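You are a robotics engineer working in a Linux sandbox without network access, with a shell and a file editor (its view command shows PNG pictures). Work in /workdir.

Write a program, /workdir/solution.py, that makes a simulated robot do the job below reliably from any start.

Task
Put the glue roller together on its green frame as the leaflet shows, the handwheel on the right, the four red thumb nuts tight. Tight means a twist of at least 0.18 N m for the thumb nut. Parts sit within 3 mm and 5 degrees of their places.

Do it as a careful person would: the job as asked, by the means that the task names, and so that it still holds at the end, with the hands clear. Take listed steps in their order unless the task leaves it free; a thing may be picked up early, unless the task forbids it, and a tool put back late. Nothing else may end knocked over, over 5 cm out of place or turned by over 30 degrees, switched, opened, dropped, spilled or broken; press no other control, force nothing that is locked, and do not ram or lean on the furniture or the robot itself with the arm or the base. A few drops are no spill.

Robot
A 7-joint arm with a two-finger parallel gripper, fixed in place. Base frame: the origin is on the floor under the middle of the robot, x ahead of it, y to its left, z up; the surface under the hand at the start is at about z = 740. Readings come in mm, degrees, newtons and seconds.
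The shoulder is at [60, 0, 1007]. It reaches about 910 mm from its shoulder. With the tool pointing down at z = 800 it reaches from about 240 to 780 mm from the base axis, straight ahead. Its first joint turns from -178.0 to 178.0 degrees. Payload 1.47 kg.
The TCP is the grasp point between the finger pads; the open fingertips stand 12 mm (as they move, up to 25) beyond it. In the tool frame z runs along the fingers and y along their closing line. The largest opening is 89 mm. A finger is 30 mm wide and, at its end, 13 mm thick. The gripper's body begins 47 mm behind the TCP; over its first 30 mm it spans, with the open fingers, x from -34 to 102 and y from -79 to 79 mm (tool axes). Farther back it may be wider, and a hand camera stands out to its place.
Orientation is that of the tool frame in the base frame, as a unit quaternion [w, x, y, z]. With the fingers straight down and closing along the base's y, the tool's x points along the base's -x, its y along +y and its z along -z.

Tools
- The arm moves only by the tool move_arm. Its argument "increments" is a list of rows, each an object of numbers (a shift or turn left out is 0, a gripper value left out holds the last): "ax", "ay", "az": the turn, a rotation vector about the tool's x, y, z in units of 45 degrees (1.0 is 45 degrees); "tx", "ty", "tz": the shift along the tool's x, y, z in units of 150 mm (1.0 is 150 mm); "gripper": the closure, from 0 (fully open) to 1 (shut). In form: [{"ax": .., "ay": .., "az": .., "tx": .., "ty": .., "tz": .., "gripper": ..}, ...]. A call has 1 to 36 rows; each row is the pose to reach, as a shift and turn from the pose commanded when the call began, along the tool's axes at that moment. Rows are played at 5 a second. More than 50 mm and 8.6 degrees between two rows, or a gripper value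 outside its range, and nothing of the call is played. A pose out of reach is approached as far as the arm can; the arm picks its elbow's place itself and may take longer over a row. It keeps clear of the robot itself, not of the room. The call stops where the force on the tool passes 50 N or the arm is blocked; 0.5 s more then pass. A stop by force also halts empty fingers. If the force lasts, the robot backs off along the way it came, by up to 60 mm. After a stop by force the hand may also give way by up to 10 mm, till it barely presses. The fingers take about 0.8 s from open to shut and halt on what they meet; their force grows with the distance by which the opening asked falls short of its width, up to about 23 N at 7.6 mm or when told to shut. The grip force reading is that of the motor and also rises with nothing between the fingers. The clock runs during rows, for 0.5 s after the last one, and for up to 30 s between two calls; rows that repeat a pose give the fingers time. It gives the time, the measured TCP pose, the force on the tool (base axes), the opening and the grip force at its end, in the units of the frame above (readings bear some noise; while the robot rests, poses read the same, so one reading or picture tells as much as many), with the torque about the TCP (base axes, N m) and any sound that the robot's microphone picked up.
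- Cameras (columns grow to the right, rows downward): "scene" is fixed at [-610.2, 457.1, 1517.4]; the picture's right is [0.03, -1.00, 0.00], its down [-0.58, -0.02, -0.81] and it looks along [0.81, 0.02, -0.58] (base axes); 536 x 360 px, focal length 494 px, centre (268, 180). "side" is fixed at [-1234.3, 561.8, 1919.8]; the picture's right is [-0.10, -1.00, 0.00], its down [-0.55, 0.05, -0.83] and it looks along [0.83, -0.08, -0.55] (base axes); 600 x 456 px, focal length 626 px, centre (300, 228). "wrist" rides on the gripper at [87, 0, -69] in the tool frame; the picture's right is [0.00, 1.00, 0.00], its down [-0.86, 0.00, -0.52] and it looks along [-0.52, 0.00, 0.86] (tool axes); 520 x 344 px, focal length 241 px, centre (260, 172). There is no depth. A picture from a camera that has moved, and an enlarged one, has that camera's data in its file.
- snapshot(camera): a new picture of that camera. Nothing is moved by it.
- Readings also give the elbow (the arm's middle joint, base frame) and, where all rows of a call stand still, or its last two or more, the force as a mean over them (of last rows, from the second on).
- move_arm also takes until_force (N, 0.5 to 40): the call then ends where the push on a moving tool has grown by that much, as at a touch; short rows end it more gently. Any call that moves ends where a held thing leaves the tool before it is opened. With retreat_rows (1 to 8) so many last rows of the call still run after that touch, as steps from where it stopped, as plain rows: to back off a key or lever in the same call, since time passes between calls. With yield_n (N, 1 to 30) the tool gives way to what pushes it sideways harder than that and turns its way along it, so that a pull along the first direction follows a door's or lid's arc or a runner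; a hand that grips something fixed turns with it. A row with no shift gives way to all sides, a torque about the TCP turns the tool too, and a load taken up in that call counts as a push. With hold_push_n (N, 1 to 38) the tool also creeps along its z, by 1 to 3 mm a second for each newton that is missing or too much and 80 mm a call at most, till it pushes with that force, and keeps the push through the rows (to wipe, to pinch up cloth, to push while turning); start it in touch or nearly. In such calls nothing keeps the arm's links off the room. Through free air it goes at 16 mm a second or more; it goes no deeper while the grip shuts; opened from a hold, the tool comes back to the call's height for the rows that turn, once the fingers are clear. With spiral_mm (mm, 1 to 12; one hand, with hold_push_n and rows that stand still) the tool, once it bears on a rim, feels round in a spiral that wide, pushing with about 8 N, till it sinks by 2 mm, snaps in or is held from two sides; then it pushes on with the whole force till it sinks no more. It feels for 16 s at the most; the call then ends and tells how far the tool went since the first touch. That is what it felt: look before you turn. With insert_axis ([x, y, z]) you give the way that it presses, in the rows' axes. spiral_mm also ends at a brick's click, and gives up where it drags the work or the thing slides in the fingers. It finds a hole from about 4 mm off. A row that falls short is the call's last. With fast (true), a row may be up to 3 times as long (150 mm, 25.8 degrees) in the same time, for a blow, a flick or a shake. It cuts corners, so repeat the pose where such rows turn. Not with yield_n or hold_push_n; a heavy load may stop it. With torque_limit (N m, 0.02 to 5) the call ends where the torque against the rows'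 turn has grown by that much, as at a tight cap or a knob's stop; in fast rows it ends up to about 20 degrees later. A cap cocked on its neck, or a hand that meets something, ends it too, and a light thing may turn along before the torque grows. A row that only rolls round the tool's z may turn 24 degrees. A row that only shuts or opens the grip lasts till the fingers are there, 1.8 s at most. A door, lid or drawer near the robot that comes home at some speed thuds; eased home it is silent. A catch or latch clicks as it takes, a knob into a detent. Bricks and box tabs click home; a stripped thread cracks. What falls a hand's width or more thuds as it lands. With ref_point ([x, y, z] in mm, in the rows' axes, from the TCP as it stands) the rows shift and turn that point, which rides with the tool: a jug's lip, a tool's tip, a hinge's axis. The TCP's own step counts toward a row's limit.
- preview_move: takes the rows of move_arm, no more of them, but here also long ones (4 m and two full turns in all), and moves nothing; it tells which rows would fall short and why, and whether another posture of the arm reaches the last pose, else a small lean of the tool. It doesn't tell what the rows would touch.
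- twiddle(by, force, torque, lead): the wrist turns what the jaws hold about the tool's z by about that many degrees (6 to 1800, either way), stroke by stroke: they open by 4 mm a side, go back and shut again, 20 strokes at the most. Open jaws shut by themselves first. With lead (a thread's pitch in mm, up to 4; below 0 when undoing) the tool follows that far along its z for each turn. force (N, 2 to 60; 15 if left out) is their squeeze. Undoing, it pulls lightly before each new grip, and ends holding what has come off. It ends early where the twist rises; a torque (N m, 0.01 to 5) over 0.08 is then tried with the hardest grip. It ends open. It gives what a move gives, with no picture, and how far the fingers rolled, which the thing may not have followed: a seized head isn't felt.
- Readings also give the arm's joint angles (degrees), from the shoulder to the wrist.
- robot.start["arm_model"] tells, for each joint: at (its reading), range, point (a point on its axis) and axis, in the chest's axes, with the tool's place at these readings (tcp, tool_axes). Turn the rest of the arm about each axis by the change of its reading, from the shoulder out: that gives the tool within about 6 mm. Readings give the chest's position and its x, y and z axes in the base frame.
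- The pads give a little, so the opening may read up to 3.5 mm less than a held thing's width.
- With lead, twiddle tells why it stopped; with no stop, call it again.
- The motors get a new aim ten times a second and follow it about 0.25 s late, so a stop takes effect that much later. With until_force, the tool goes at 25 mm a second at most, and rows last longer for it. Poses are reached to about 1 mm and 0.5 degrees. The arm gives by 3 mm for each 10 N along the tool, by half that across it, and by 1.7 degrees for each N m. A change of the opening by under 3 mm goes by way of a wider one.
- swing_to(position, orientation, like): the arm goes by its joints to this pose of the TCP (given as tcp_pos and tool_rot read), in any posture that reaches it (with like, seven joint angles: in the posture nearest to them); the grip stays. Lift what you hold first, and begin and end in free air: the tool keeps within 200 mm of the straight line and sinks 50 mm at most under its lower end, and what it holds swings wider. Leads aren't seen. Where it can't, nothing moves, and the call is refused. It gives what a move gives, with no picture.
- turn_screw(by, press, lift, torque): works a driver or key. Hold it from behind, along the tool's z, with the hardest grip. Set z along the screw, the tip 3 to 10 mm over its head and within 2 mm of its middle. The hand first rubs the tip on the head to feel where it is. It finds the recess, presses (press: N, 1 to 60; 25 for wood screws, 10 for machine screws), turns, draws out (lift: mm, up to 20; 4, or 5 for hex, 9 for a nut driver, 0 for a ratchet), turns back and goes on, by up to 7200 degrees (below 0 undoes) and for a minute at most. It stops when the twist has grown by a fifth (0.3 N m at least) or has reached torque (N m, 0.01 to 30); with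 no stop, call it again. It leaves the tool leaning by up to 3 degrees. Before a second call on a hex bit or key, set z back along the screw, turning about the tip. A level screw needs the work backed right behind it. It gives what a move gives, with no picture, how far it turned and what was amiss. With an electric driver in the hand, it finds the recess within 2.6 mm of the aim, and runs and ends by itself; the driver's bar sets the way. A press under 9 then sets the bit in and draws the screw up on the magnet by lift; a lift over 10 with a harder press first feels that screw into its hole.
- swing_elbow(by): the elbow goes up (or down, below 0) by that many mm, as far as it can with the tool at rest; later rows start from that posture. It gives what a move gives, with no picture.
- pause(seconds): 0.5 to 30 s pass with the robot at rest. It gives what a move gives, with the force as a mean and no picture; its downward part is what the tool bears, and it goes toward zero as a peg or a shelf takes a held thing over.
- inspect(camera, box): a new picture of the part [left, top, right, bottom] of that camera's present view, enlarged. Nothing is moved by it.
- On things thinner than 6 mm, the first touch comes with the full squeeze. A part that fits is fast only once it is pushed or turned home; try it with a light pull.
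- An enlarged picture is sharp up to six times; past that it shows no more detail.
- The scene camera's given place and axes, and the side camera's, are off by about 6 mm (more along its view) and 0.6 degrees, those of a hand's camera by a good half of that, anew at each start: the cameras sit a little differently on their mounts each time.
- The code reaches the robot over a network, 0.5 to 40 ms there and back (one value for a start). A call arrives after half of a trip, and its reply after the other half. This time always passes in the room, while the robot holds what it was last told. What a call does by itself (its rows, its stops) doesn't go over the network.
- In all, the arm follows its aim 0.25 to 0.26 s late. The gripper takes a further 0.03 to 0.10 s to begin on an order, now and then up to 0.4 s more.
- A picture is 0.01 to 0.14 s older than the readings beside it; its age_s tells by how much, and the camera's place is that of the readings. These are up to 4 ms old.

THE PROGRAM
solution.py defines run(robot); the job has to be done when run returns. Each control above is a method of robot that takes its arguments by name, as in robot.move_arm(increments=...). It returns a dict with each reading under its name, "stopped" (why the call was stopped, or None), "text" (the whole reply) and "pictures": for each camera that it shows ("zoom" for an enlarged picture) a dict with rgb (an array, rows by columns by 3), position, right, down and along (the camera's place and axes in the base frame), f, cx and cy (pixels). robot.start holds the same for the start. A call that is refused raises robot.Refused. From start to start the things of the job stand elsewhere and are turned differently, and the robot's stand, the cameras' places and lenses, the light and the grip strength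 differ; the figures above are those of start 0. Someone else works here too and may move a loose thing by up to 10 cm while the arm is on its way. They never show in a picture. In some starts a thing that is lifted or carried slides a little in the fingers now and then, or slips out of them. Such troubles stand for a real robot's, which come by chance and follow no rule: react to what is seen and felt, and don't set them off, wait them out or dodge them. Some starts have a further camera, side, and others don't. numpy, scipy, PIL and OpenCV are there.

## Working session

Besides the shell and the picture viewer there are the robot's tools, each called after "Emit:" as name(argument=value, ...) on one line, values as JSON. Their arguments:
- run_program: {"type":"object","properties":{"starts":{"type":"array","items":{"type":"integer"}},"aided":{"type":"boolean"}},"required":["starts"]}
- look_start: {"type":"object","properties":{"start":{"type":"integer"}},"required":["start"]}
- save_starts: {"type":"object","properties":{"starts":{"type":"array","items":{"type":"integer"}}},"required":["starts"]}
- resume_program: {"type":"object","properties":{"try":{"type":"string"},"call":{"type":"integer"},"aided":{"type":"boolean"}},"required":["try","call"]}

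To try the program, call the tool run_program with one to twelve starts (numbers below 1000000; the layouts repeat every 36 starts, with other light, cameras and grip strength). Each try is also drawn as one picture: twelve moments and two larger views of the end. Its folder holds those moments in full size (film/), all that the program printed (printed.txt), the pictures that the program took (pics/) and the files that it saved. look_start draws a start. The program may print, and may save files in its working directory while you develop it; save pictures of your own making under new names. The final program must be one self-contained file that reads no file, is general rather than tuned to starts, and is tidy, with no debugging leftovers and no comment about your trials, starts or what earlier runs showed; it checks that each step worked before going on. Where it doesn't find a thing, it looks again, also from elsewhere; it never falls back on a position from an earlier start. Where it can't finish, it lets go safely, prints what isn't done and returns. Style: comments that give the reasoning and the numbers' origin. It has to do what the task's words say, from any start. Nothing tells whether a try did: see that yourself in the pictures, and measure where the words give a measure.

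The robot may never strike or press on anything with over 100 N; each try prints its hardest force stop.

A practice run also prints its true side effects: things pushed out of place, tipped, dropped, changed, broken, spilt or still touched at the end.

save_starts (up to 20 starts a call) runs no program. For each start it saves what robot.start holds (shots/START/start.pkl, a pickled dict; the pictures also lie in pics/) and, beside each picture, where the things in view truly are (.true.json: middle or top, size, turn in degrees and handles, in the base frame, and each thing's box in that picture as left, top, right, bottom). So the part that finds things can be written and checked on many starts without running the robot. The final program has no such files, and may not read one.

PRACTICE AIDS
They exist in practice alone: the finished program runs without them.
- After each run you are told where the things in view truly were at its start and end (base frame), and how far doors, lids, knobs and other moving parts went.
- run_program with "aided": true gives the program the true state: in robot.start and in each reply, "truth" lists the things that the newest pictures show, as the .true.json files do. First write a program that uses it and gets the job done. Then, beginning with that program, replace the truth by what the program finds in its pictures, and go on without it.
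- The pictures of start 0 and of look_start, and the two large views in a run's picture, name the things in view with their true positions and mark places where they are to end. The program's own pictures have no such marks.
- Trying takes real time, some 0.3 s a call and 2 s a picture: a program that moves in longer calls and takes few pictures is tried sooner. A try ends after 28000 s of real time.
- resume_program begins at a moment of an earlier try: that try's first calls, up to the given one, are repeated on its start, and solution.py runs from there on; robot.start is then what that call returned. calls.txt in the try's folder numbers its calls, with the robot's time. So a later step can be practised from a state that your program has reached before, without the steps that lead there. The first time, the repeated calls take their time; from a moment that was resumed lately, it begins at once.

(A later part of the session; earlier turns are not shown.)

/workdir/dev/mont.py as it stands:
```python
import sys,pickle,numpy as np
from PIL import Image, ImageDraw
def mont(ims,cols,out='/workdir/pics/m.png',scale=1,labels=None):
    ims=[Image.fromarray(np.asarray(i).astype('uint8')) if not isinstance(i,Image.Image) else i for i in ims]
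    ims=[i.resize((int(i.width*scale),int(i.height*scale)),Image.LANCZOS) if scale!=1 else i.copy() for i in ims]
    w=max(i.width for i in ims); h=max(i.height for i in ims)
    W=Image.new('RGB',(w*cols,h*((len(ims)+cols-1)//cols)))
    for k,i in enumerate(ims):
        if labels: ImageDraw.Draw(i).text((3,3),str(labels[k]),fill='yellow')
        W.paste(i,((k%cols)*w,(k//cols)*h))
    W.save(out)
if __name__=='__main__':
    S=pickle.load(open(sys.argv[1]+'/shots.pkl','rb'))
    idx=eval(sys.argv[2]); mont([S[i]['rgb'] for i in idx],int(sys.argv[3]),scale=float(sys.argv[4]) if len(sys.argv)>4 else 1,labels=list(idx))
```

View /workdir/pics/m.png

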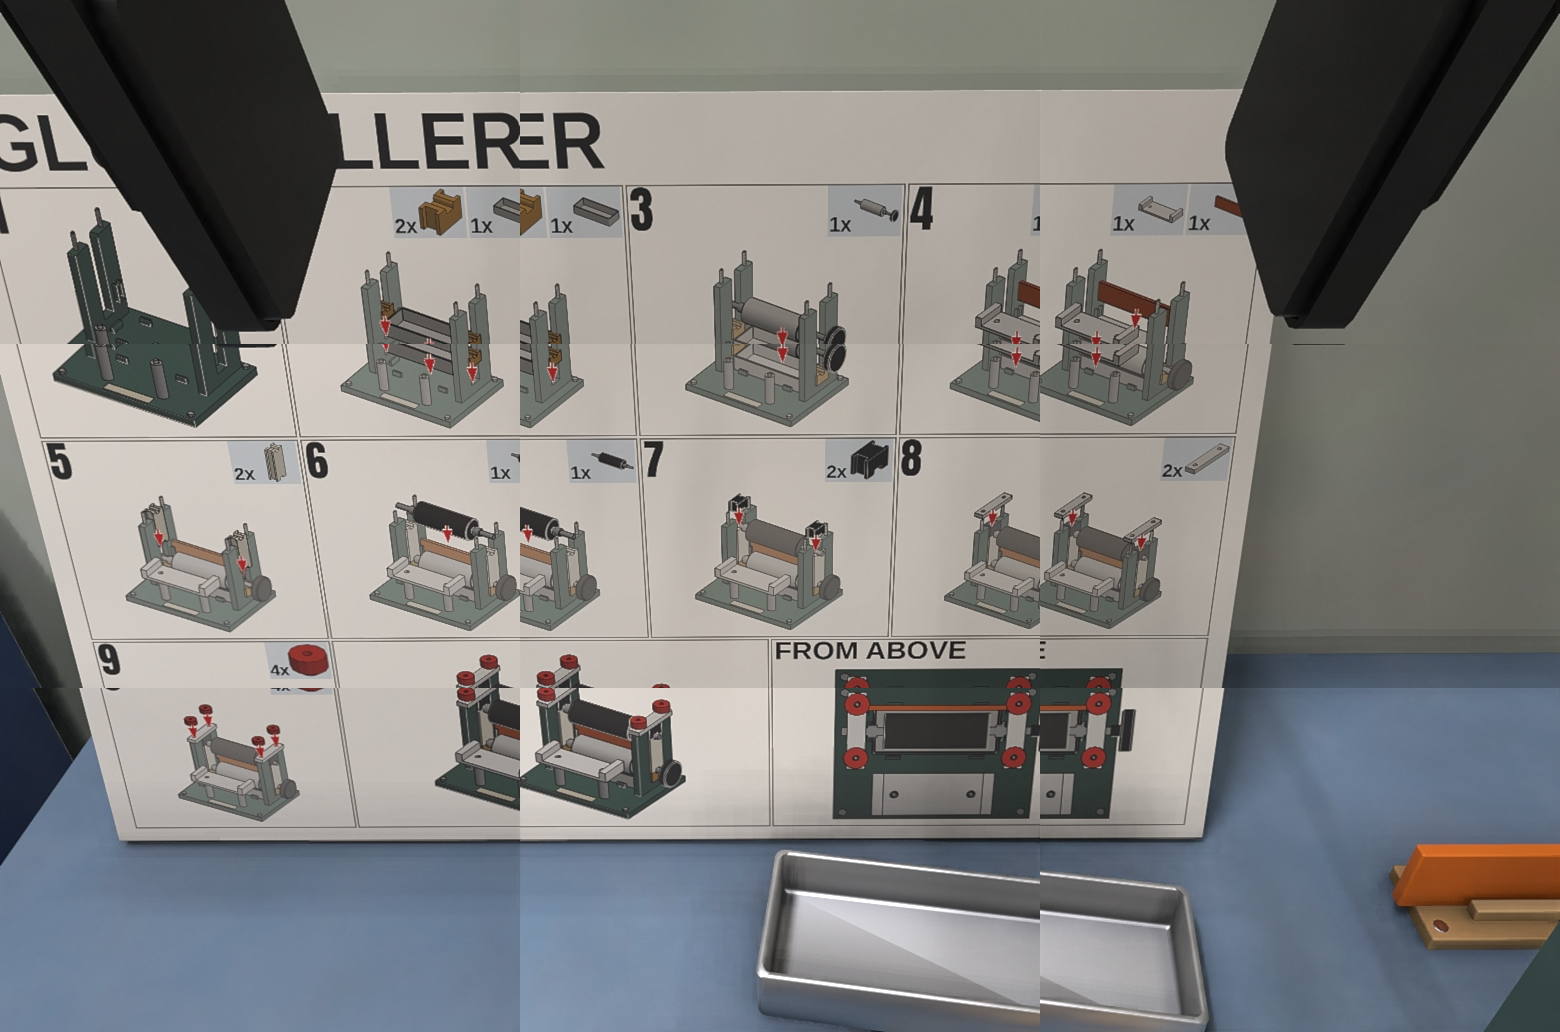

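```bash
cd /workdir; cat > dev/explib.py <<'E'
import numpy as np, pickle, time, os
from scipy.spatial.transform import Rotation as Rot
from PIL import Image
np.set_printoptions(suppress=True,precision=2,linewidth=160)
def qR(q): return Rot.from_quat([q[1],q[2],q[3],q[0]]).as_matrix()
def Rz(d): return Rot.from_euler('z',d,degrees=True).as_matrix()
def Ry(d): return Rot.from_euler('y',d,degrees=True).as_matrix()
def Rx(d): return Rot.from_euler('x',d,degrees=True).as_matrix()
def rv(R): return Rot.from_matrix(R).as_rotvec(degrees=True)
def Rv(w): return Rot.from_rotvec(w,degrees=True).as_matrix()
DOWN=np.diag([-1.,1,-1])
CAMP=np.array([87.,0,-69])
def split(R):
    q=Rot.from_matrix(R@DOWN.T).as_quat(); yaw=np.degrees(2*np.arctan2(q[2],q[3]))
    return yaw, rv(Rz(-yaw)@R@DOWN.T)
def azim(p,R):
    w=p-R[:,2]*150
    return np.degrees(np.arctan2(w[1],w[0]-60))
class A:
    def __init__(s,robot):
        s.r=robot; s.upd(robot.start); s.g=0; s.shots=[]; s.verbose=True
    def upd(s,r):
        s.last=r; s.p=np.array(r['tcp_pos']); s.R=qR(r['tool_rot']); s.q=r['joint angles']; return r
    def rows(s,poses,**kw):
        rows=[]
        for p,R in poses:
            d=s.R.T@(p-s.p)/150; w=rv(s.R.T@R)/45
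            rows.append(dict(tx=d[0],ty=d[1],tz=d[2],ax=w[0],ay=w[1],az=w[2],gripper=s.g))
        return s.upd(s.r.move_arm(increments=rows,**kw))
    def go(s,p,R=None,g=None,step=45,ast=8,hold=3,**kw):
        R=s.R if R is None else R; p=np.array(p,float)
        if g is not None: s.g=g
        for it in range(6):
            y0,t0=split(s.R); y1,t1=split(R)
            q7=s.q[6]+(azim(p,R)-azim(s.p,s.R))
            dy=(y1-y0+180)%360-180
            dy=min([dy,dy-360,dy+360],key=lambda d:abs(q7-d))
            n=max(1,int(np.ceil(max(np.linalg.norm(p-s.p)/step,np.hypot(dy,np.linalg.norm(t1-t0))/ast))))
            m=min(n,20 if abs(dy)>160 else 30)
            P=[(s.p+(p-s.p)*i/n,Rz(y0+dy*i/n)@Rv(t0+(t1-t0)*i/n)@DOWN) for i in list(range(1,m+1))+[m]*hold]
            s.rows(P,**kw)
            if s.last['stopped']: print('stopped',s.last['stopped']); break
            if m==n: break
        if s.verbose: print('go',np.round(p,1),'err',s.p-p,rv(R.T@s.R),s.q,s.last['contact_force'],s.last['finger_gap'])
        return s.last
    def look(s,target,yaw,elev,dist,safe=None):
        R=Rz(yaw)@Ry(elev-58.8)@DOWN
        al=R@np.array([-.518,0,.855])
        p=np.array(target)-al*dist-R@CAMP
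        if safe:
            s.go([*s.p[:2],max(safe,s.p[2])]); s.go([*p[:2],max(safe,p[2])],R)
        return s.go(p,R)
    def shot(s,name,zoom=1,at=None,cam='wrist',pt=None):
        if pt is not None:
            c=s.r.start['pictures'][cam]
            if cam=='wrist':
                d=s.R.T@(np.array(pt)-s.p)-CAMP; z=d@[-.518,0,.855]; at=(260+241*d[1]/z,172+241*(d@[-.855,0,-.518])/z)
            else:
                d=np.array(pt)-c['position']; at=(c['cx']+c['f']*(d@c['right'])/(d@c['along']),c['cy']+c['f']*(d@c['down'])/(d@c['along']))
        if zoom==1: r=s.r.snapshot(camera=cam); p=r['pictures'][cam]
        else:
            u,v=at or (260,172); r=s.r.inspect(camera=cam,box=[float(x) for x in [u-260/zoom,v-172/zoom,u+260/zoom,v+172/zoom]]); p=r['pictures']['zoom']
        p=dict(p); p['name']=name; p['tcp']=s.last['tcp_pos']; p['rot']=s.last['tool_rot']; p['truth']=r.get('truth'); p['gap']=s.last['finger_gap']; p['cam']=cam; s.shots.append(p)
        pickle.dump(s.shots,open('shots.pkl','wb'))
        return p
E
cat > dev/e1.py <<'E'
def run(robot):
    a=A(robot)
    T=robot.start['truth']
    w=[t for t in T if t['name']=='orange wiper bar'][0]
    B=Rz(w['yaw']); o=np.array([w['centre'][0],w['centre'][1],740.]); Y=w['yaw']
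    W=lambda x,y,z:o+B@np.array([x,y,z])
    a.look(W(0,-140,60),Y+130,58.8,330); a.shot('fr',1.5)
    a.look(W(0,-140,60),Y+180,45,330); a.shot('fr',1.5)
    a.shot('post',3,pt=W(-85,-115,60));a.shot('post',3,pt=W(-85,-115,140))
    a.look(W(0,-140,60),Y+225,55,330); a.shot('fr',1.5)
    a.look(W(0,-140,60),Y+270,55,330); a.shot('fr',1.5)
    a.look(W(0,-140,60),Y+270,90,330); a.shot('fr',1.5)
    a.look(W(0,-140,60),Y+315,55,330); a.shot('fr',1.5)
    a.look(W(0,-140,60),Y+0,45,330); a.shot('fr',1.5)
    a.shot('post',3,pt=W(85,-115,60));a.shot('post',3,pt=W(85,-115,140))
    a.look(W(0,-140,60),Y+50,58.8,330); a.shot('fr',1.5)
    print(len(a.shots))
    def obj(n,k=0): return [t for t in T if t['name']==n][k]
    for n,k,z in [('brass bearing block',0,6),('black bearing block',1,6),('white spacer block',1,3),('thumb nut',2,6),('feed table',0,2.5),('bridge bar',0,3),('orange wiper bar',0,2.3),('glue trough',0,2.3),('steel glue roller',0,1.6),('rubber roller',0,1.6)]:
        t=obj(n,k); c=np.array(t['centre']); az=np.degrees(np.arctan2(c[1],c[0]-60))
        for dy,el in [(90,50),(180,85),(250,55)]:
            a.look(c,az+dy,el,270,safe=1000); a.shot(n,z)
E
cat dev/explib.py dev/e1.py > solution.py
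```

```text
(no output)
```

Emit:
run_program(starts=[4], aided=true)

```text
start 4: the program ran to its end; ended at 234 s after 145 calls; force stops 0; side effects: none; picture: runs/005_start4/film.png
truly, at the start (base frame, mm): steel glue roller middle [135.0, 543.0, 778.0], turned -45.0 degrees; rubber roller middle [188.0, 612.0, 778.0], turned -45.0 degrees; glue trough middle [278.0, 648.0, 754.0], turned -53.0 degrees; feed table middle [598.0, 78.0, 766.0], turned 30.0 degrees; orange wiper bar middle [467.0, 495.0, 765.0], turned -45.0 degrees; brass bearing block middle [216.0, 387.0, 750.0], turned 102.0 degrees; white spacer block middle [686.0, -16.0, 777.0], turned -168.0 degrees; black bearing block middle [486.0, 416.0, 751.0], turned 88.0 degrees; bridge bar middle [689.0, 244.0, 761.0], turned -45.0 degrees; brass bearing block middle [523.0, 127.0, 750.0], turned -8.0 degrees; white spacer block middle [647.0, 299.0, 777.0], turned 23.0 degrees; black bearing block middle [494.0, 218.0, 751.0], turned 94.0 degrees; bridge bar middle [725.0, 208.0, 761.0], turned -45.0 degrees; thumb nut middle [468.0, 274.0, 748.0], turned 48.0 degrees; thumb nut middle [523.0, 312.0, 748.0], turned 49.0 degrees; thumb nut middle [553.0, 405.0, 748.0], turned 153.0 degrees
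truly, at the end (base frame, mm): steel glue roller middle [135.0, 543.0, 778.0], turned -45.0 degrees; rubber roller middle [188.0, 612.0, 778.0], turned -45.0 degrees; glue trough middle [278.0, 648.0, 754.0], turned -53.0 degrees; feed table middle [598.0, 78.0, 766.0], turned 30.0 degrees; orange wiper bar middle [467.0, 495.0, 765.0], turned -45.0 degrees; brass bearing block middle [216.0, 387.0, 750.0], turned 102.0 degrees; white spacer block middle [686.0, -16.0, 777.0], turned -168.0 degrees; black bearing block middle [486.0, 416.0, 751.0], turned 88.0 degrees; bridge bar middle [689.0, 244.0, 761.0], turned -45.0 degrees; brass bearing block middle [523.0, 127.0, 750.0], turned -8.0 degrees; white spacer block middle [647.0, 299.0, 777.0], turned 23.0 degrees; black bearing block middle [494.0, 218.0, 751.0], turned 94.0 degrees; bridge bar middle [725.0, 208.0, 761.0], turned -45.0 degrees; thumb nut middle [468.0, 274.0, 748.0], turned 48.0 degrees; thumb nut middle [523.0, 312.0, 748.0], turned 49.0 degrees; thumb nut middle [553.0, 405.0, 748.0], turned 153.0 degrees
2] [0.0, 0.5, -1.2] 89.0
go [228.4 687.6 912. ] err [ 10.91 -14.99  70.91] [-0.28  6.73 15.58] [70.1, 61.5, 22.0, 21.6, -17.4, 96.0, -47.5] [0.2, 0.4, -1.2] 89.0
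go [ 239.3  672.6 1000. ] err [ -0.9  -0.8 -14.3] [0. 0. 0.] [70.7, 62.2, 21.5, 19.5, -17.1, 97.1, -47.7] [-0.2, -0.8, 0.3] 89.0
go [ 211.3  532.5 1000. ] err [-0.37 -2.06 -1.2 ] [-0.03  0.07 -0.04] [63.6, 16.4, 8.3, 91.2, 6.6, 74.4, 77.5] [0.3, 0.6, 0.4] 89.0
go [211.3 532.5 929.9] err [ 1.03  1.44 -0.96] [-0.03  0.07 -0.04] [63.4, 19.5, 8.6, 98.4, 6.5, 64.1, 76.4] [0.3, 0.1, -0.3] 89.0
go [ 212.3  533.9 1000. ] err [-2.8 -1.8 -3.2] [0. 0. 0.] [63.1, 16.6, 9.0, 91.2, 6.3, 74.1, 77.8] [-0.1, -0.2, 0.0] 89.0
go [ 131.7  519.2 1000. ] err [1.99 1.7  2.5 ] [0.13 0.01 0.16] [67.4, -7.1, 14.2, 128.6, 3.9, 32.2, -2.9] [0.6, 0.1, -0.1] 89.0
go [131.7 519.2 946.6] err [-0.61 -2.4   2.04] [-0.14  0.19 -0.07] [66.8, -3.5, 15.4, 134.5, 1.6, 22.5, -1.0] [1.0, 0.4, 0.1] 89.0
go [ 131.1  516.8 1000. ] err [-0.3  0.7 -1.4] [0. 0. 0.] [66.7, -7.8, 15.3, 129.9, 3.4, 31.2, -2.3] [1.1, 0.4, -0.5] 89.0
go [  78.9  572.7 1000. ] err [0.81 2.24 0.  ] [ 0.1  -0.12  0.15] [77.9, 22.0, 14.6, 83.1, -9.0, 77.7, -58.3] [0.1, 0.3, -0.4] 89.0
go [ 78.9 572.7 936. ] err [-0.59  0.84 -2.59] [ 0.02  0.13 -0.32] [77.0, 23.4, 15.0, 92.2, -9.9, 67.1, -57.4] [-0.1, 0.1, 0.4] 89.0
go [  78.3  573.5 1000. ] err [ 0.3 -1.1  2. ] [-0.11  0.03  0.  ] [76.7, 21.4, 16.0, 83.9, -9.2, 77.4, -58.5] [0.3, 0.8, 0.6] 89.0
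go [ 263.4  596.2 1000. ] err [ 1.93 -0.74  0.  ] [ 0.02  0.15 -0.07] [75.5, 35.2, -12.6, 63.3, 15.7, 84.4, 74.9] [-0.8, -0.4, 0.3] 89.0
go [263.4 596.2 929.9] err [-2.07 -0.24  1.44] [-0.14 -0.18 -0.18] [76.2, 35.4, -11.7, 74.0, 16.2, 73.8, 73.3] [-0.4, 0.5, 0.0] 89.0
go [ 261.3  596.  1000. ] err [1.1 0.4 0.5] [0. 0. 0.] [74.8, 35.3, -11.3, 62.9, 15.3, 84.7, 75.4] [-0.2, -0.4, -0.4] 89.0
go [ 183.1  588.5 1000. ] err [-0.98 -0.28 -1.7 ] [-0.25  0.13  0.05] [77.7, 7.1, 0.6, 113.1, -0.6, 33.5, 0.7] [-0.6, 0.0, 0.4] 89.0
go [183.1 588.5 946.6] err [ 0.92 -1.58 -2.56] [ 0.17 -0.25  0.23] [76.8, 10.9, 1.3, 117.5, 0.1, 25.6, -0.1] [-0.5, 0.3, 0.8] 89.0
go [ 184.   586.9 1000. ] err [0.7 1.4 1.9] [0. 0. 0.] [76.1, 7.2, 1.9, 112.3, 0.1, 34.6, -0.1] [0.1, -0.5, 0.0] 89.0
go [ 134.1  645.5 1000. ] err [-0.66  0.24  0.5 ] [-0.12  0.02  0.24] [81.6, 41.9, 6.3, 51.4, -7.6, 88.6, -61.3] [-0.7, 0.2, -0.5] 89.0
go [134.1 645.5 936. ] err [ 2.44  0.44 -0.89] [-0.24  0.05 -0.34] [80.3, 40.6, 6.9, 64.4, -8.1, 77.0, -60.9] [-0.2, 0.7, -0.1] 89.0
```

```bash
cd /workdir; python3 - <<'E'
import sys; sys.path.insert(0,'dev')
from mont import *
S=pickle.load(open('runs/005_start4/shots.pkl','rb'))
mont([S[i]['rgb'][::-1,::-1] for i in range(12)],3,labels=list(range(12)))
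mont([S[i]['rgb'][::-1,::-1] for i in range(12,27)],3,out='pics/m2.png',labels=list(range(12,27)))
mont([S[i]['rgb'][::-1,::-1] for i in range(27,42)],3,out='pics/m3.png',labels=list(range(27,42)))
E
```

```text
(no output)
```

View /workdir/pics/m.png

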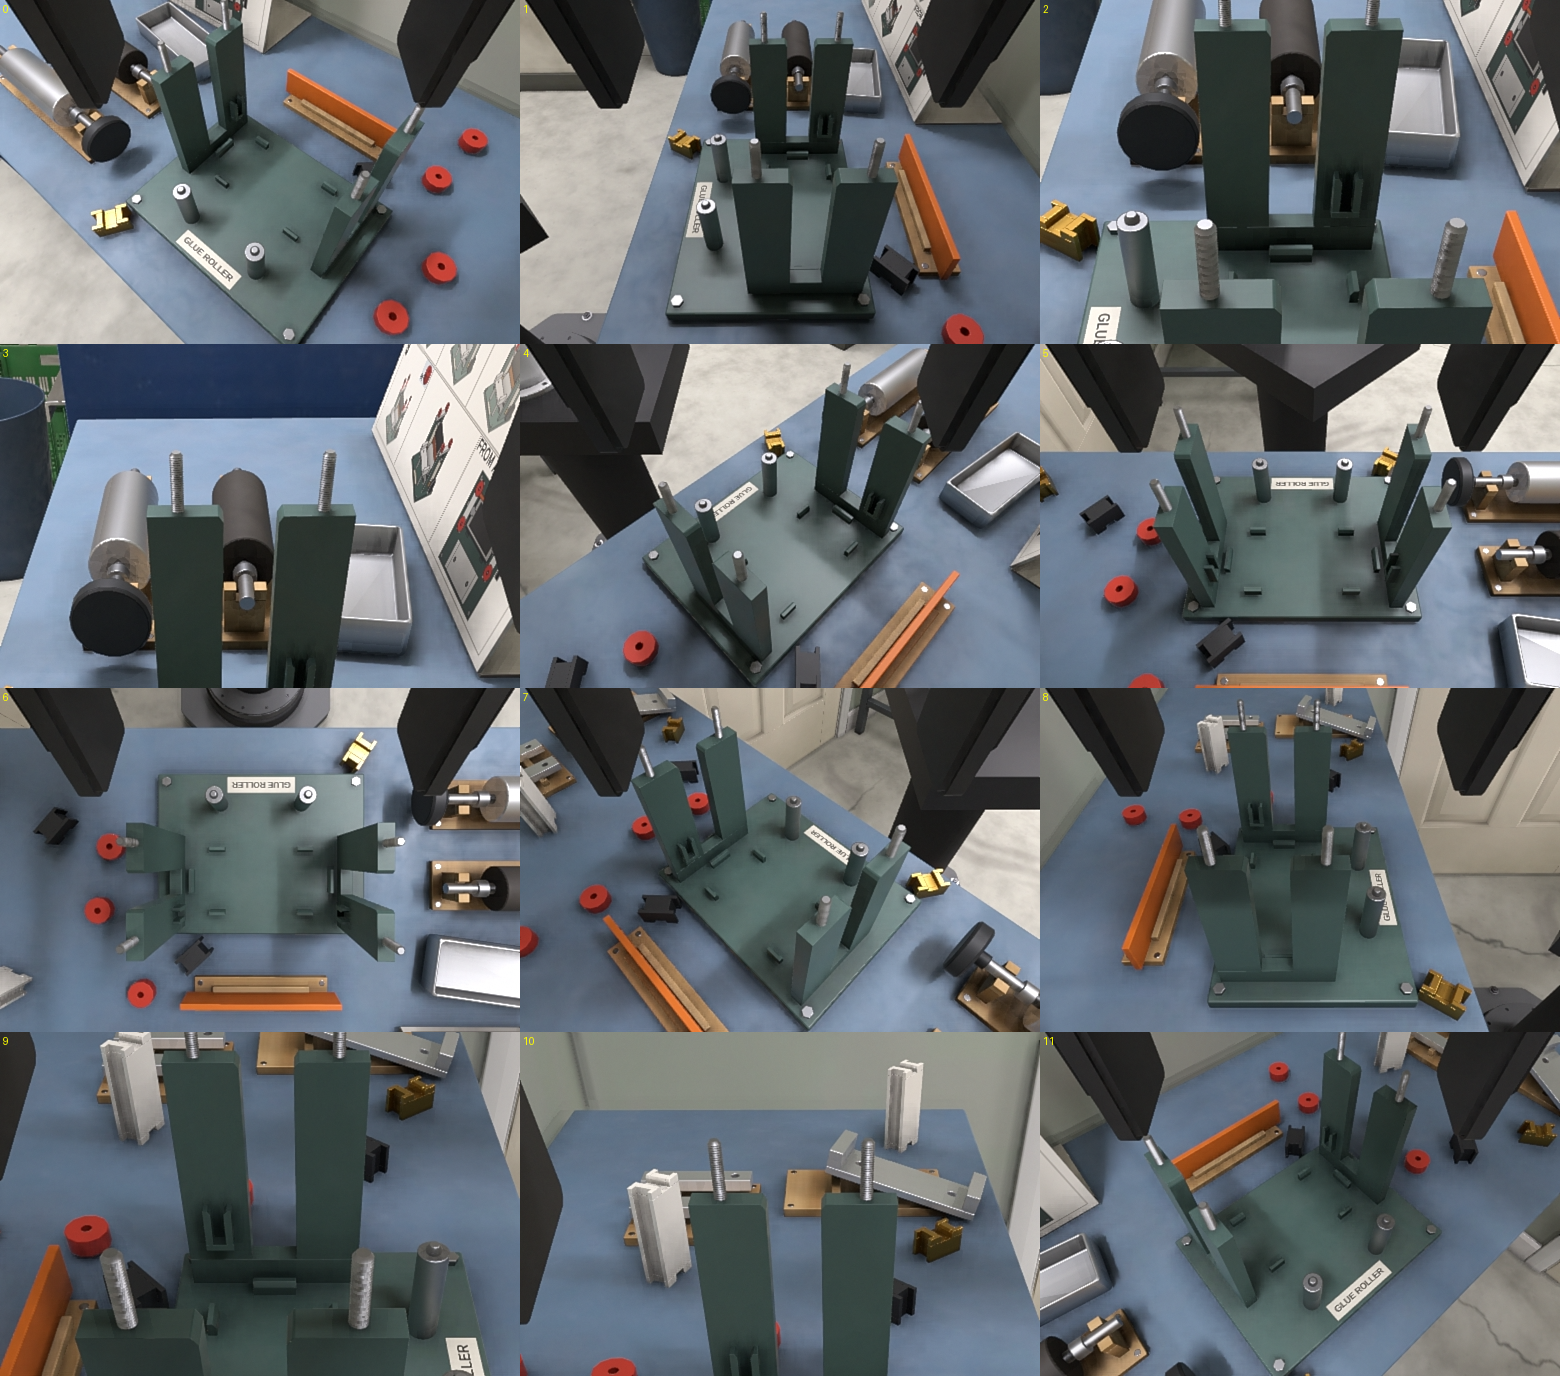

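View /workdir/pics/m2.png

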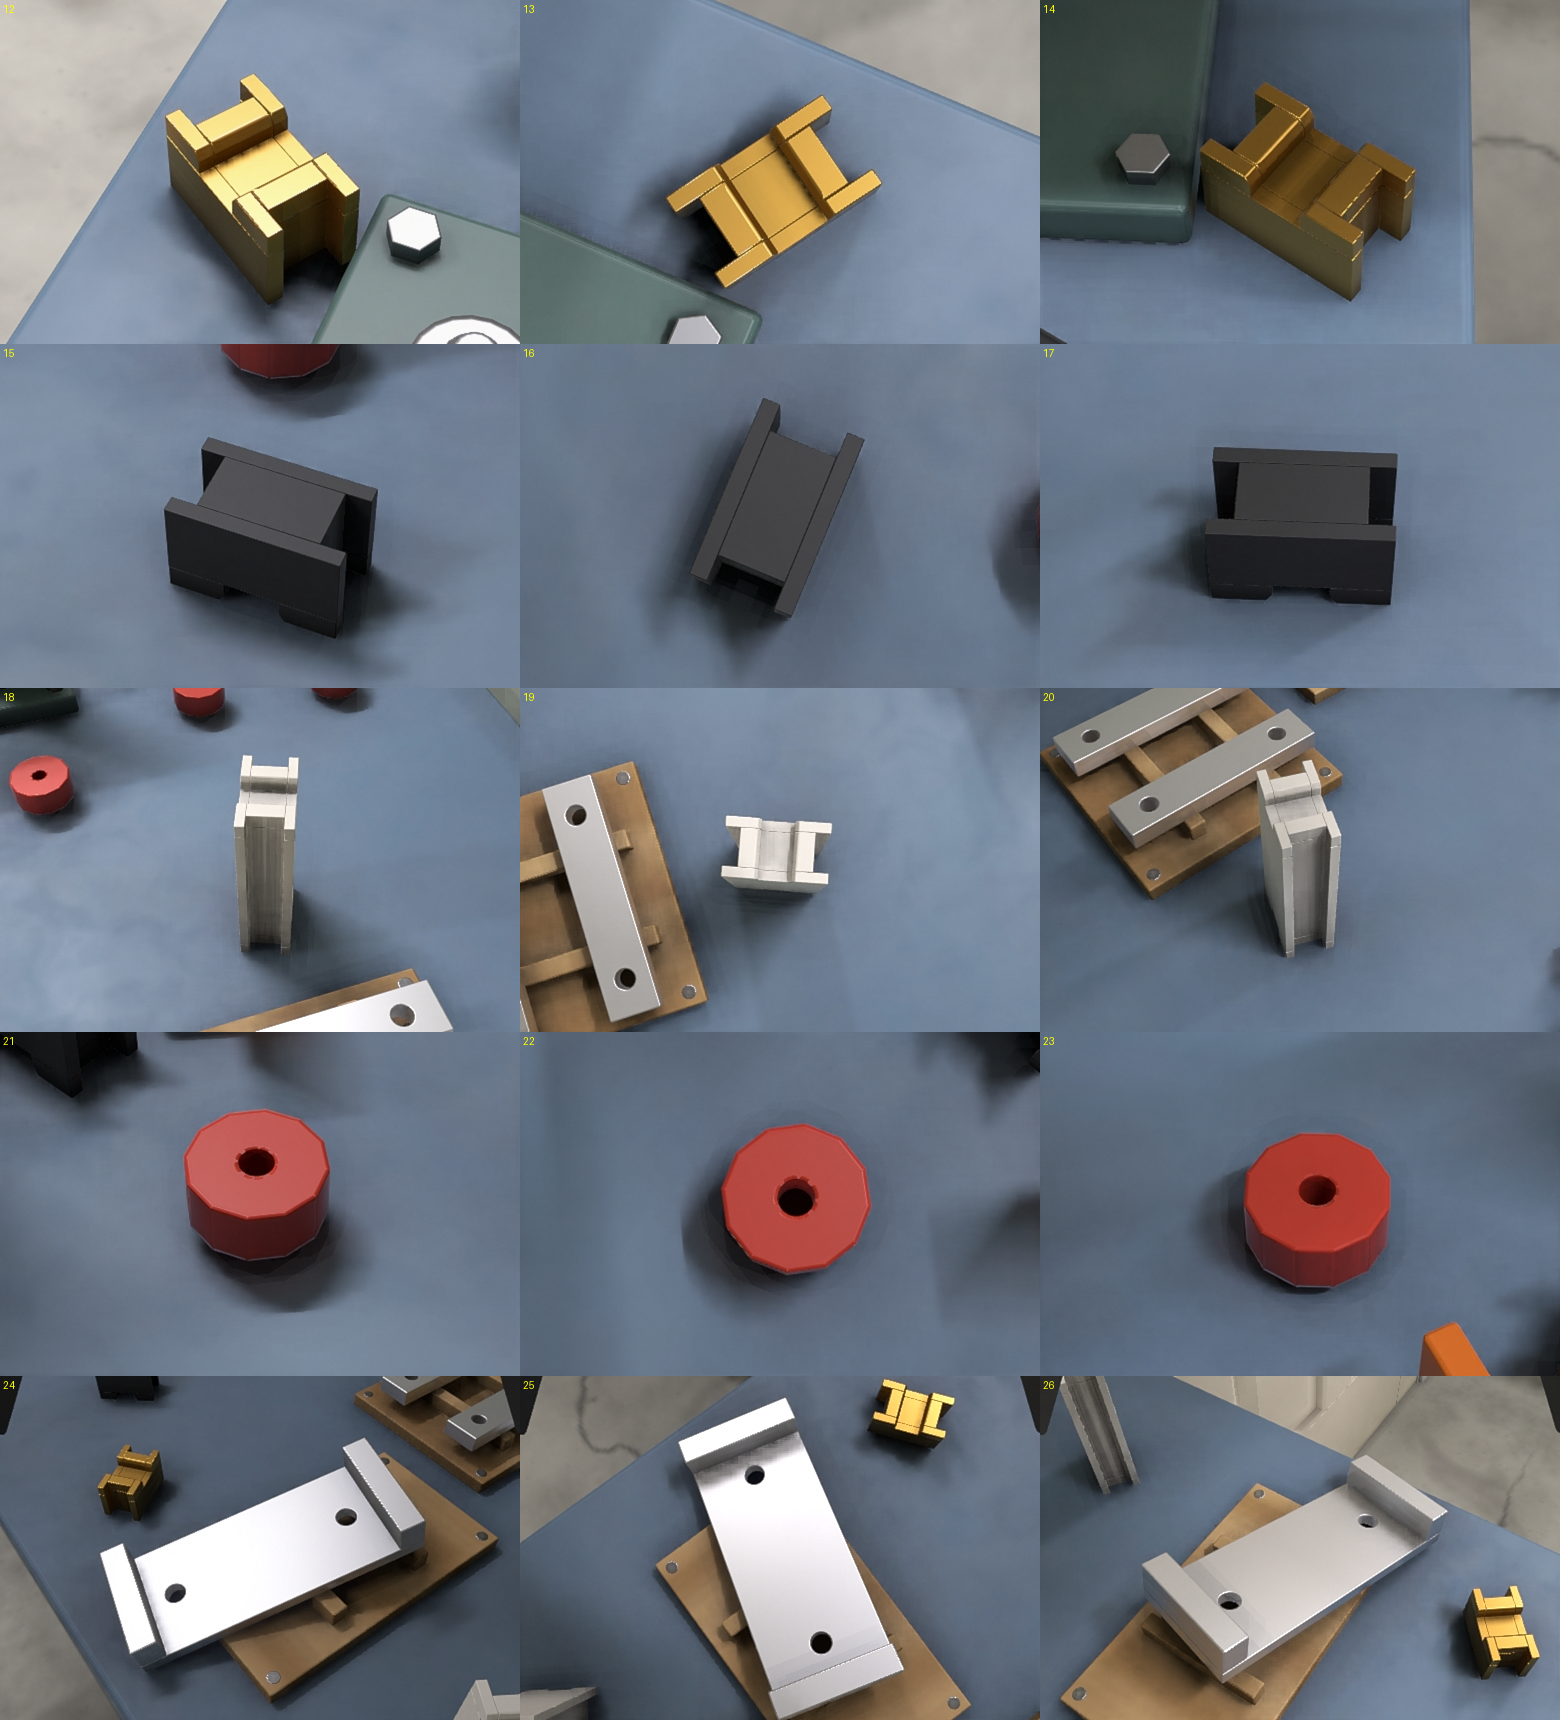

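View /workdir/pics/m3.png

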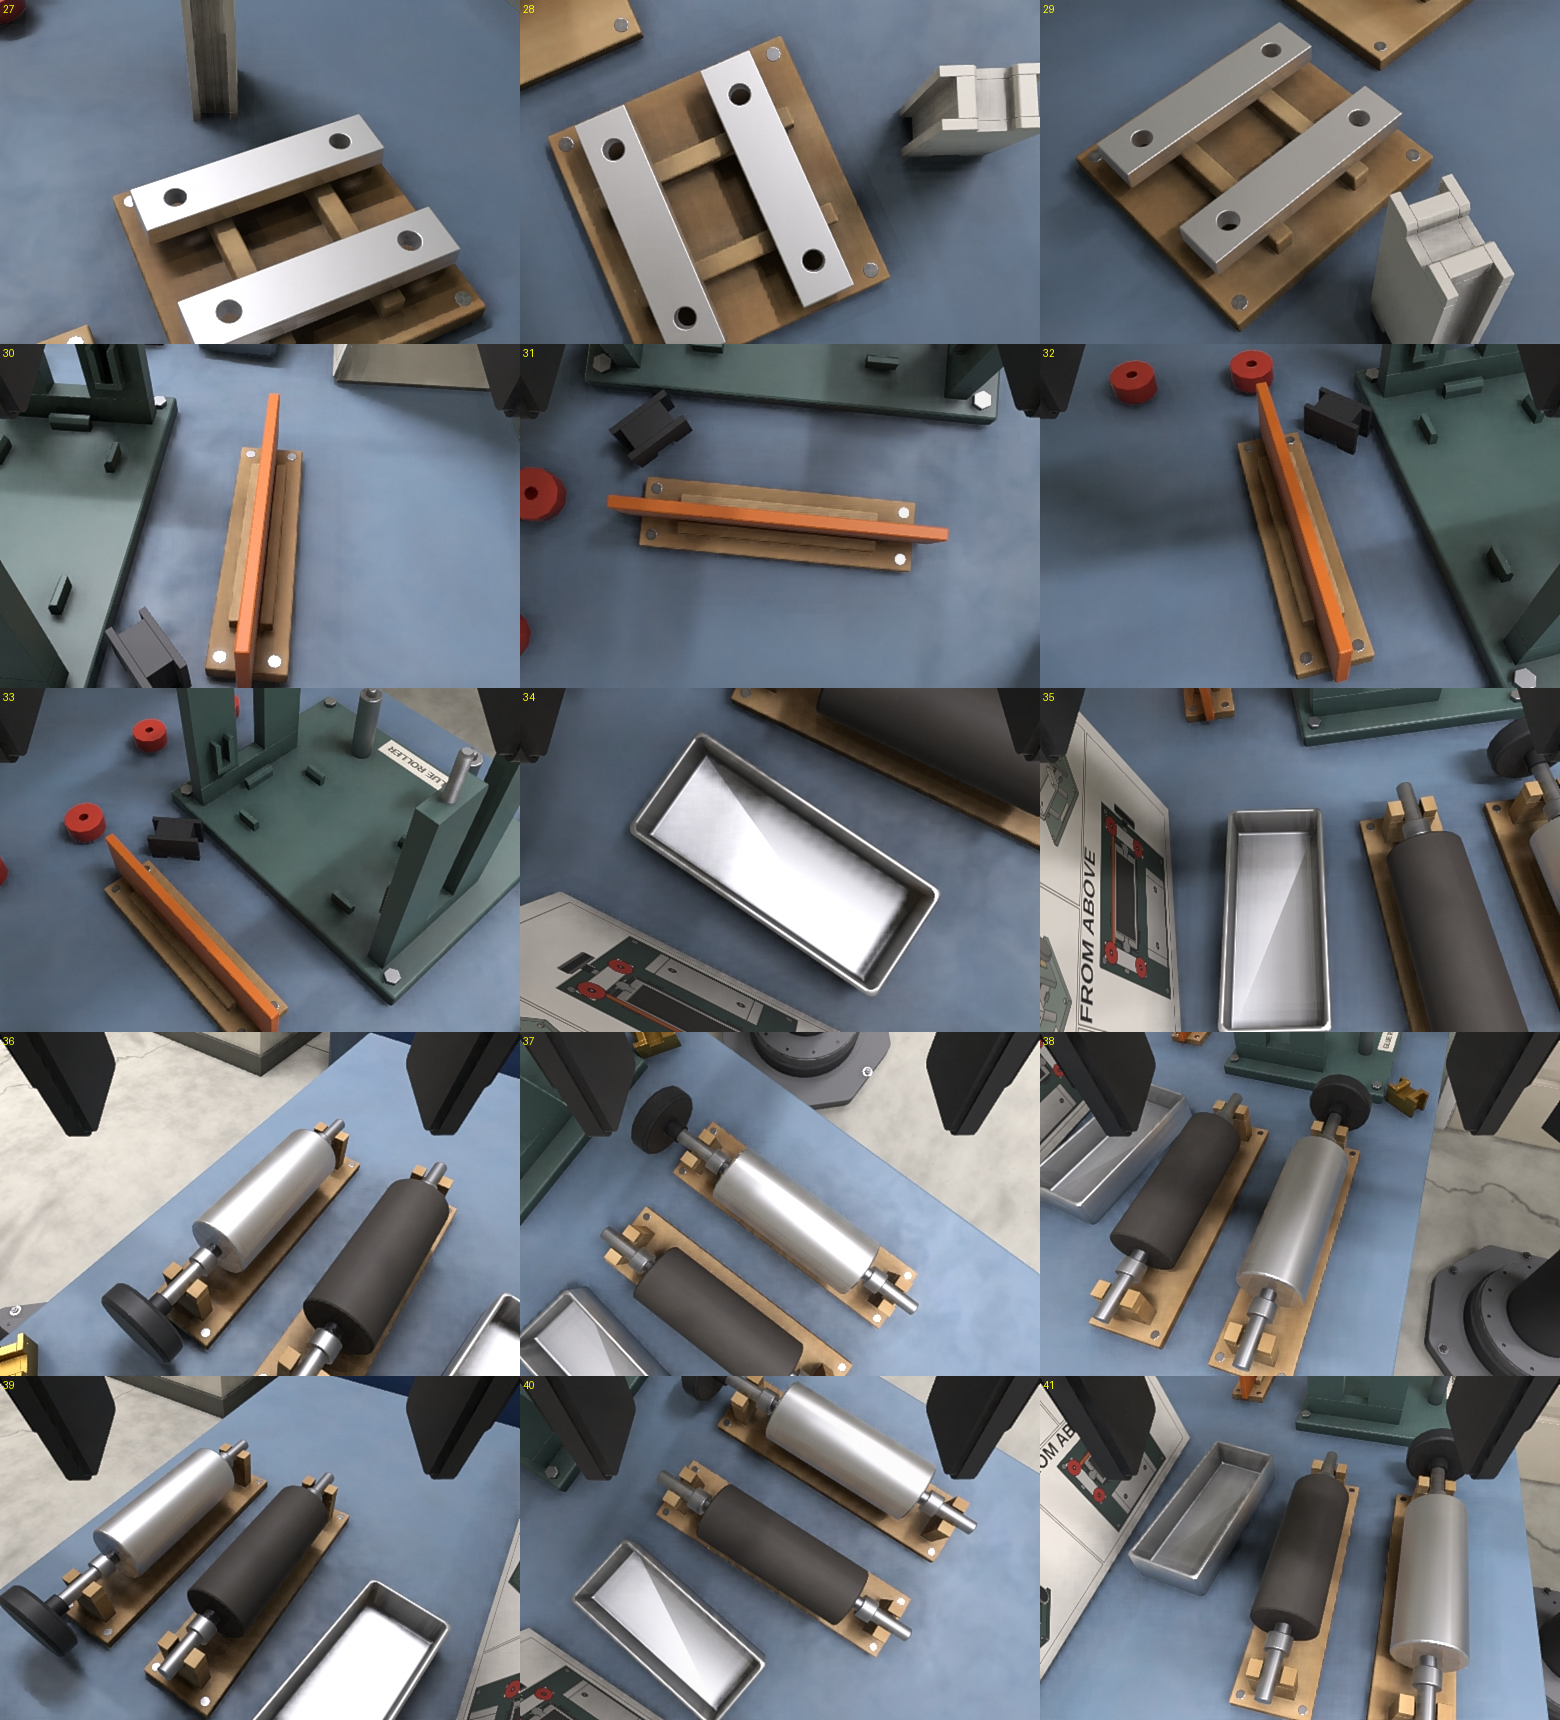

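```bash
cd /workdir
cp /tmp/allT.pkl dev/allT.pkl
cat > dev/tri.py <<'E'
import sys; sys.path.insert(0,'/workdir/dev')
from explib import *
S=pickle.load(open('/workdir/runs/005_start4/shots.pkl','rb'))
B=Rz(-45); o=np.array([467,495,740.])
def ray(i,x,y):
    k=i if i<12 else (i-12 if i<27 else i-27)
    u=519.5-(x-(k%3)*520); v=343.5-(y-(k//3)*344); p=S[i]
    d=p['along']+p['right']*(u-p['cx'])/p['f']+p['down']*(v-p['cy'])/p['f']
    return B.T@(p['position']-o),B.T@d/np.linalg.norm(d)
def tri(*obs):
    A=np.zeros((3,3)); b=np.zeros(3); rs=[ray(*x) for x in obs]
    for c,d in rs: M=np.eye(3)-np.outer(d,d); A+=M; b+=M@c
    X=np.linalg.solve(A,b); return X,np.array([np.linalg.norm(np.cross(X-c,d)) for c,d in rs])
def onz(ob,z):
    c,d=ray(*ob); return c+d*(z-c[2])/d[2]
E
python3 - <<'E'
exec(open('dev/tri.py').read())
print('stud FR',tri((6,128,842),(5,1179,411),(1,754,143),(8,1317,701),(4,664,485)))
print('stud BR',tri((6,122,948),(5,1155,484),(1,878,143),(8,1241,703),(4,737,555)))
print('stud FL',tri((6,401,841),(5,1427,410),(1,764,15),(8,1329,832),(4,847,367)))
print('stud BL',tri((6,401,950),(5,1451,483),(1,838,13),(8,1203,832),(4,918,405)))
print('pin R',tri((6,214,795),(5,1260,463),(1,706,204),(0,254,249)))
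print('pin L',tri((6,307,795),(5,1345,463),(1,717,139),(0,181,188)))
print('bolt FR',tri((6,166,781),(1,677,300),(0,288,333),(4,653,554)))
print('bolt BL',tri((5,1411,606),(31,981,400),(33,392,975)))
print('plate FR',tri((6,159,774),(1,666,312)))
print('plate BR',tri((6,160,932),(1,875,312),(5,1184,616)))
print('plate BL',tri((6,363,932),(5,1420,616),(8,1209,1000)))
print('post FL top, inner face',tri((3,150,516),(1,751,44)),tri((3,223,516),(1,786,44)))
print('post BL top, inner face',tri((3,277,518),(1,815,44)),tri((3,355,516),(1,852,44)))
for ob in [(6,216,848),(6,304,848),(6,216,913),(6,304,913),(6,190,881),(6,330,881)]: print(onz(ob,14))
for ob in [(6,227,777),(6,295,777),(6,227,792)]: print('label',onz(ob,8))
for n,obs in dict(wb=[(31,648,478),(31,914,503),(31,912,571),(31,640,543)],bb=[(28,780,37),(28,889,277),(28,549,132)],fb=[(25,656,1566),(24,497,1540),(24,271,1697),(26,1258,1484),(26,1061,1697)],sb=[(37,712,1123),(37,674,1174),(37,879,1325),(37,917,1274)],rb=[(40,694,1461),(40,656,1513),(40,873,1654),(40,910,1600)]).items():
    print(n,[onz(ob,8).round(1).tolist() for ob in obs])
print('wheel',tri((36,141,1322),(37,659,1118)),'tip',tri((36,342,1123),(37,914,1307),(38,1243,1365)))
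print('rtip',tri((39,163,1675),(40,660,1470),(41,1445,1450))[0],tri((39,331,1476),(40,908,1634),(41,1266,1698)))
print('bridge holes',tri((27,175,197),(28,739,94),(29,1359,118)),tri((27,340,141),(28,813,260),(29,1228,220)))
print('ft holes',tri((24,175,1593),(25,754,1474),(26,1367,1521)),tri((24,346,1517),(25,821,1642),(26,1229,1601)))
E
```

```text
stud FR (array([  84.58, -152.58,  165.66]), array([3.29, 0.79, 0.84, 2.84, 1.18]))
stud BR (array([ 85.92, -86.55, 165.65]), array([2.21, 0.36, 0.03, 1.95, 0.55]))
stud FL (array([ -86.36, -152.7 ,  165.06]), array([1.77, 0.65, 1.28, 2.13, 0.91]))
stud BL (array([-86.36, -86.68, 165.79]), array([2.92, 0.88, 0.84, 1.04, 1.96]))
pin R (array([  42.22, -199.36,   61.7 ]), array([1.54, 1.51, 0.36, 1.4 ]))
pin L (array([ -42.56, -199.56,   61.26]), array([1.46, 1.83, 1.39, 0.47]))
bolt FR (array([ 100.1 , -222.94,    9.02]), array([1.34, 0.37, 1.59, 0.89]))
bolt BL (array([-99.62, -72.38,  12.39]), array([0.98, 0.77, 1.33]))
plate FR (array([ 108.17, -230.37,    5.67]), array([0.61, 0.61]))
plate BR (array([107.31, -62.49,   4.74]), array([1.2 , 1.35, 1.75]))
plate BL (array([-107.87,  -64.65,    8.01]), array([1.85, 0.87, 2.58]))
post FL top, inner face (array([ 232.5 , -140.29,  293.1 ]), array([0., 0.])) (array([ 232.5 , -140.29,  293.1 ]), array([0., 0.]))
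post BL top, inner face (array([ 232.5 , -140.29,  293.1 ]), array([0., 0.])) (array([ 232.5 , -140.29,  293.1 ]), array([0., 0.]))
[  46.13 -150.99   14.  ]
[ -45.41 -151.28   14.  ]
[ 45.94 -83.31  14.  ]
[-45.66 -83.66  14.  ]
[  73.13 -116.54   14.  ]
[ -72.56 -117.06   14.  ]
label [  35.46 -226.2     8.  ]
label [ -36.35 -226.37    8.  ]
label [  35.42 -210.36    8.  ]
wb [[68.9, -14.5, 8.0], [-69.6, -15.5, 8.0], [-71.4, 19.6, 8.0], [68.8, 19.5, 8.0]]
bb [[311.8, -68.8, 8.0], [311.5, 33.9, 8.0], [409.4, -70.6, 8.0]]
fb [[441.4, -231.5, 8.0], [444.6, -99.0, 8.0], [444.8, -236.5, 8.0], [436.3, -232.1, 8.0], [437.4, -94.1, 8.0]]
sb [[-182.8, -223.0, 8.0], [-184.1, -172.7, 8.0], [-380.5, -175.7, 8.0], [-381.3, -224.4, 8.0]]
rb [[-182.9, -138.6, 8.0], [-181.5, -88.4, 8.0], [-378.7, -89.1, 8.0], [-381.2, -138.6, 8.0]]
wheel (array([-159.59, -199.19,   37.11]), array([0.09, 0.09])) tip (array([-382.37, -200.65,   34.61]), array([2.93, 1.47, 3.17]))
rtip [-177.86 -144.42   42.6 ] (array([-382.24, -114.34,   34.81]), array([2.79, 1.44, 3.54]))
bridge holes (array([335.73, -53.1 ,  21.03]), array([0.52, 1.28, 1.68])) (array([335.81,  14.18,  21.32]), array([0.66, 1.33, 1.7 ]))
ft holes (array([ 377.81, -240.61,    7.57]), array([0.73, 0.96, 1.53])) (array([ 400.01, -159.71,   25.31]), array([0.57, 1.17, 1.35]))
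```

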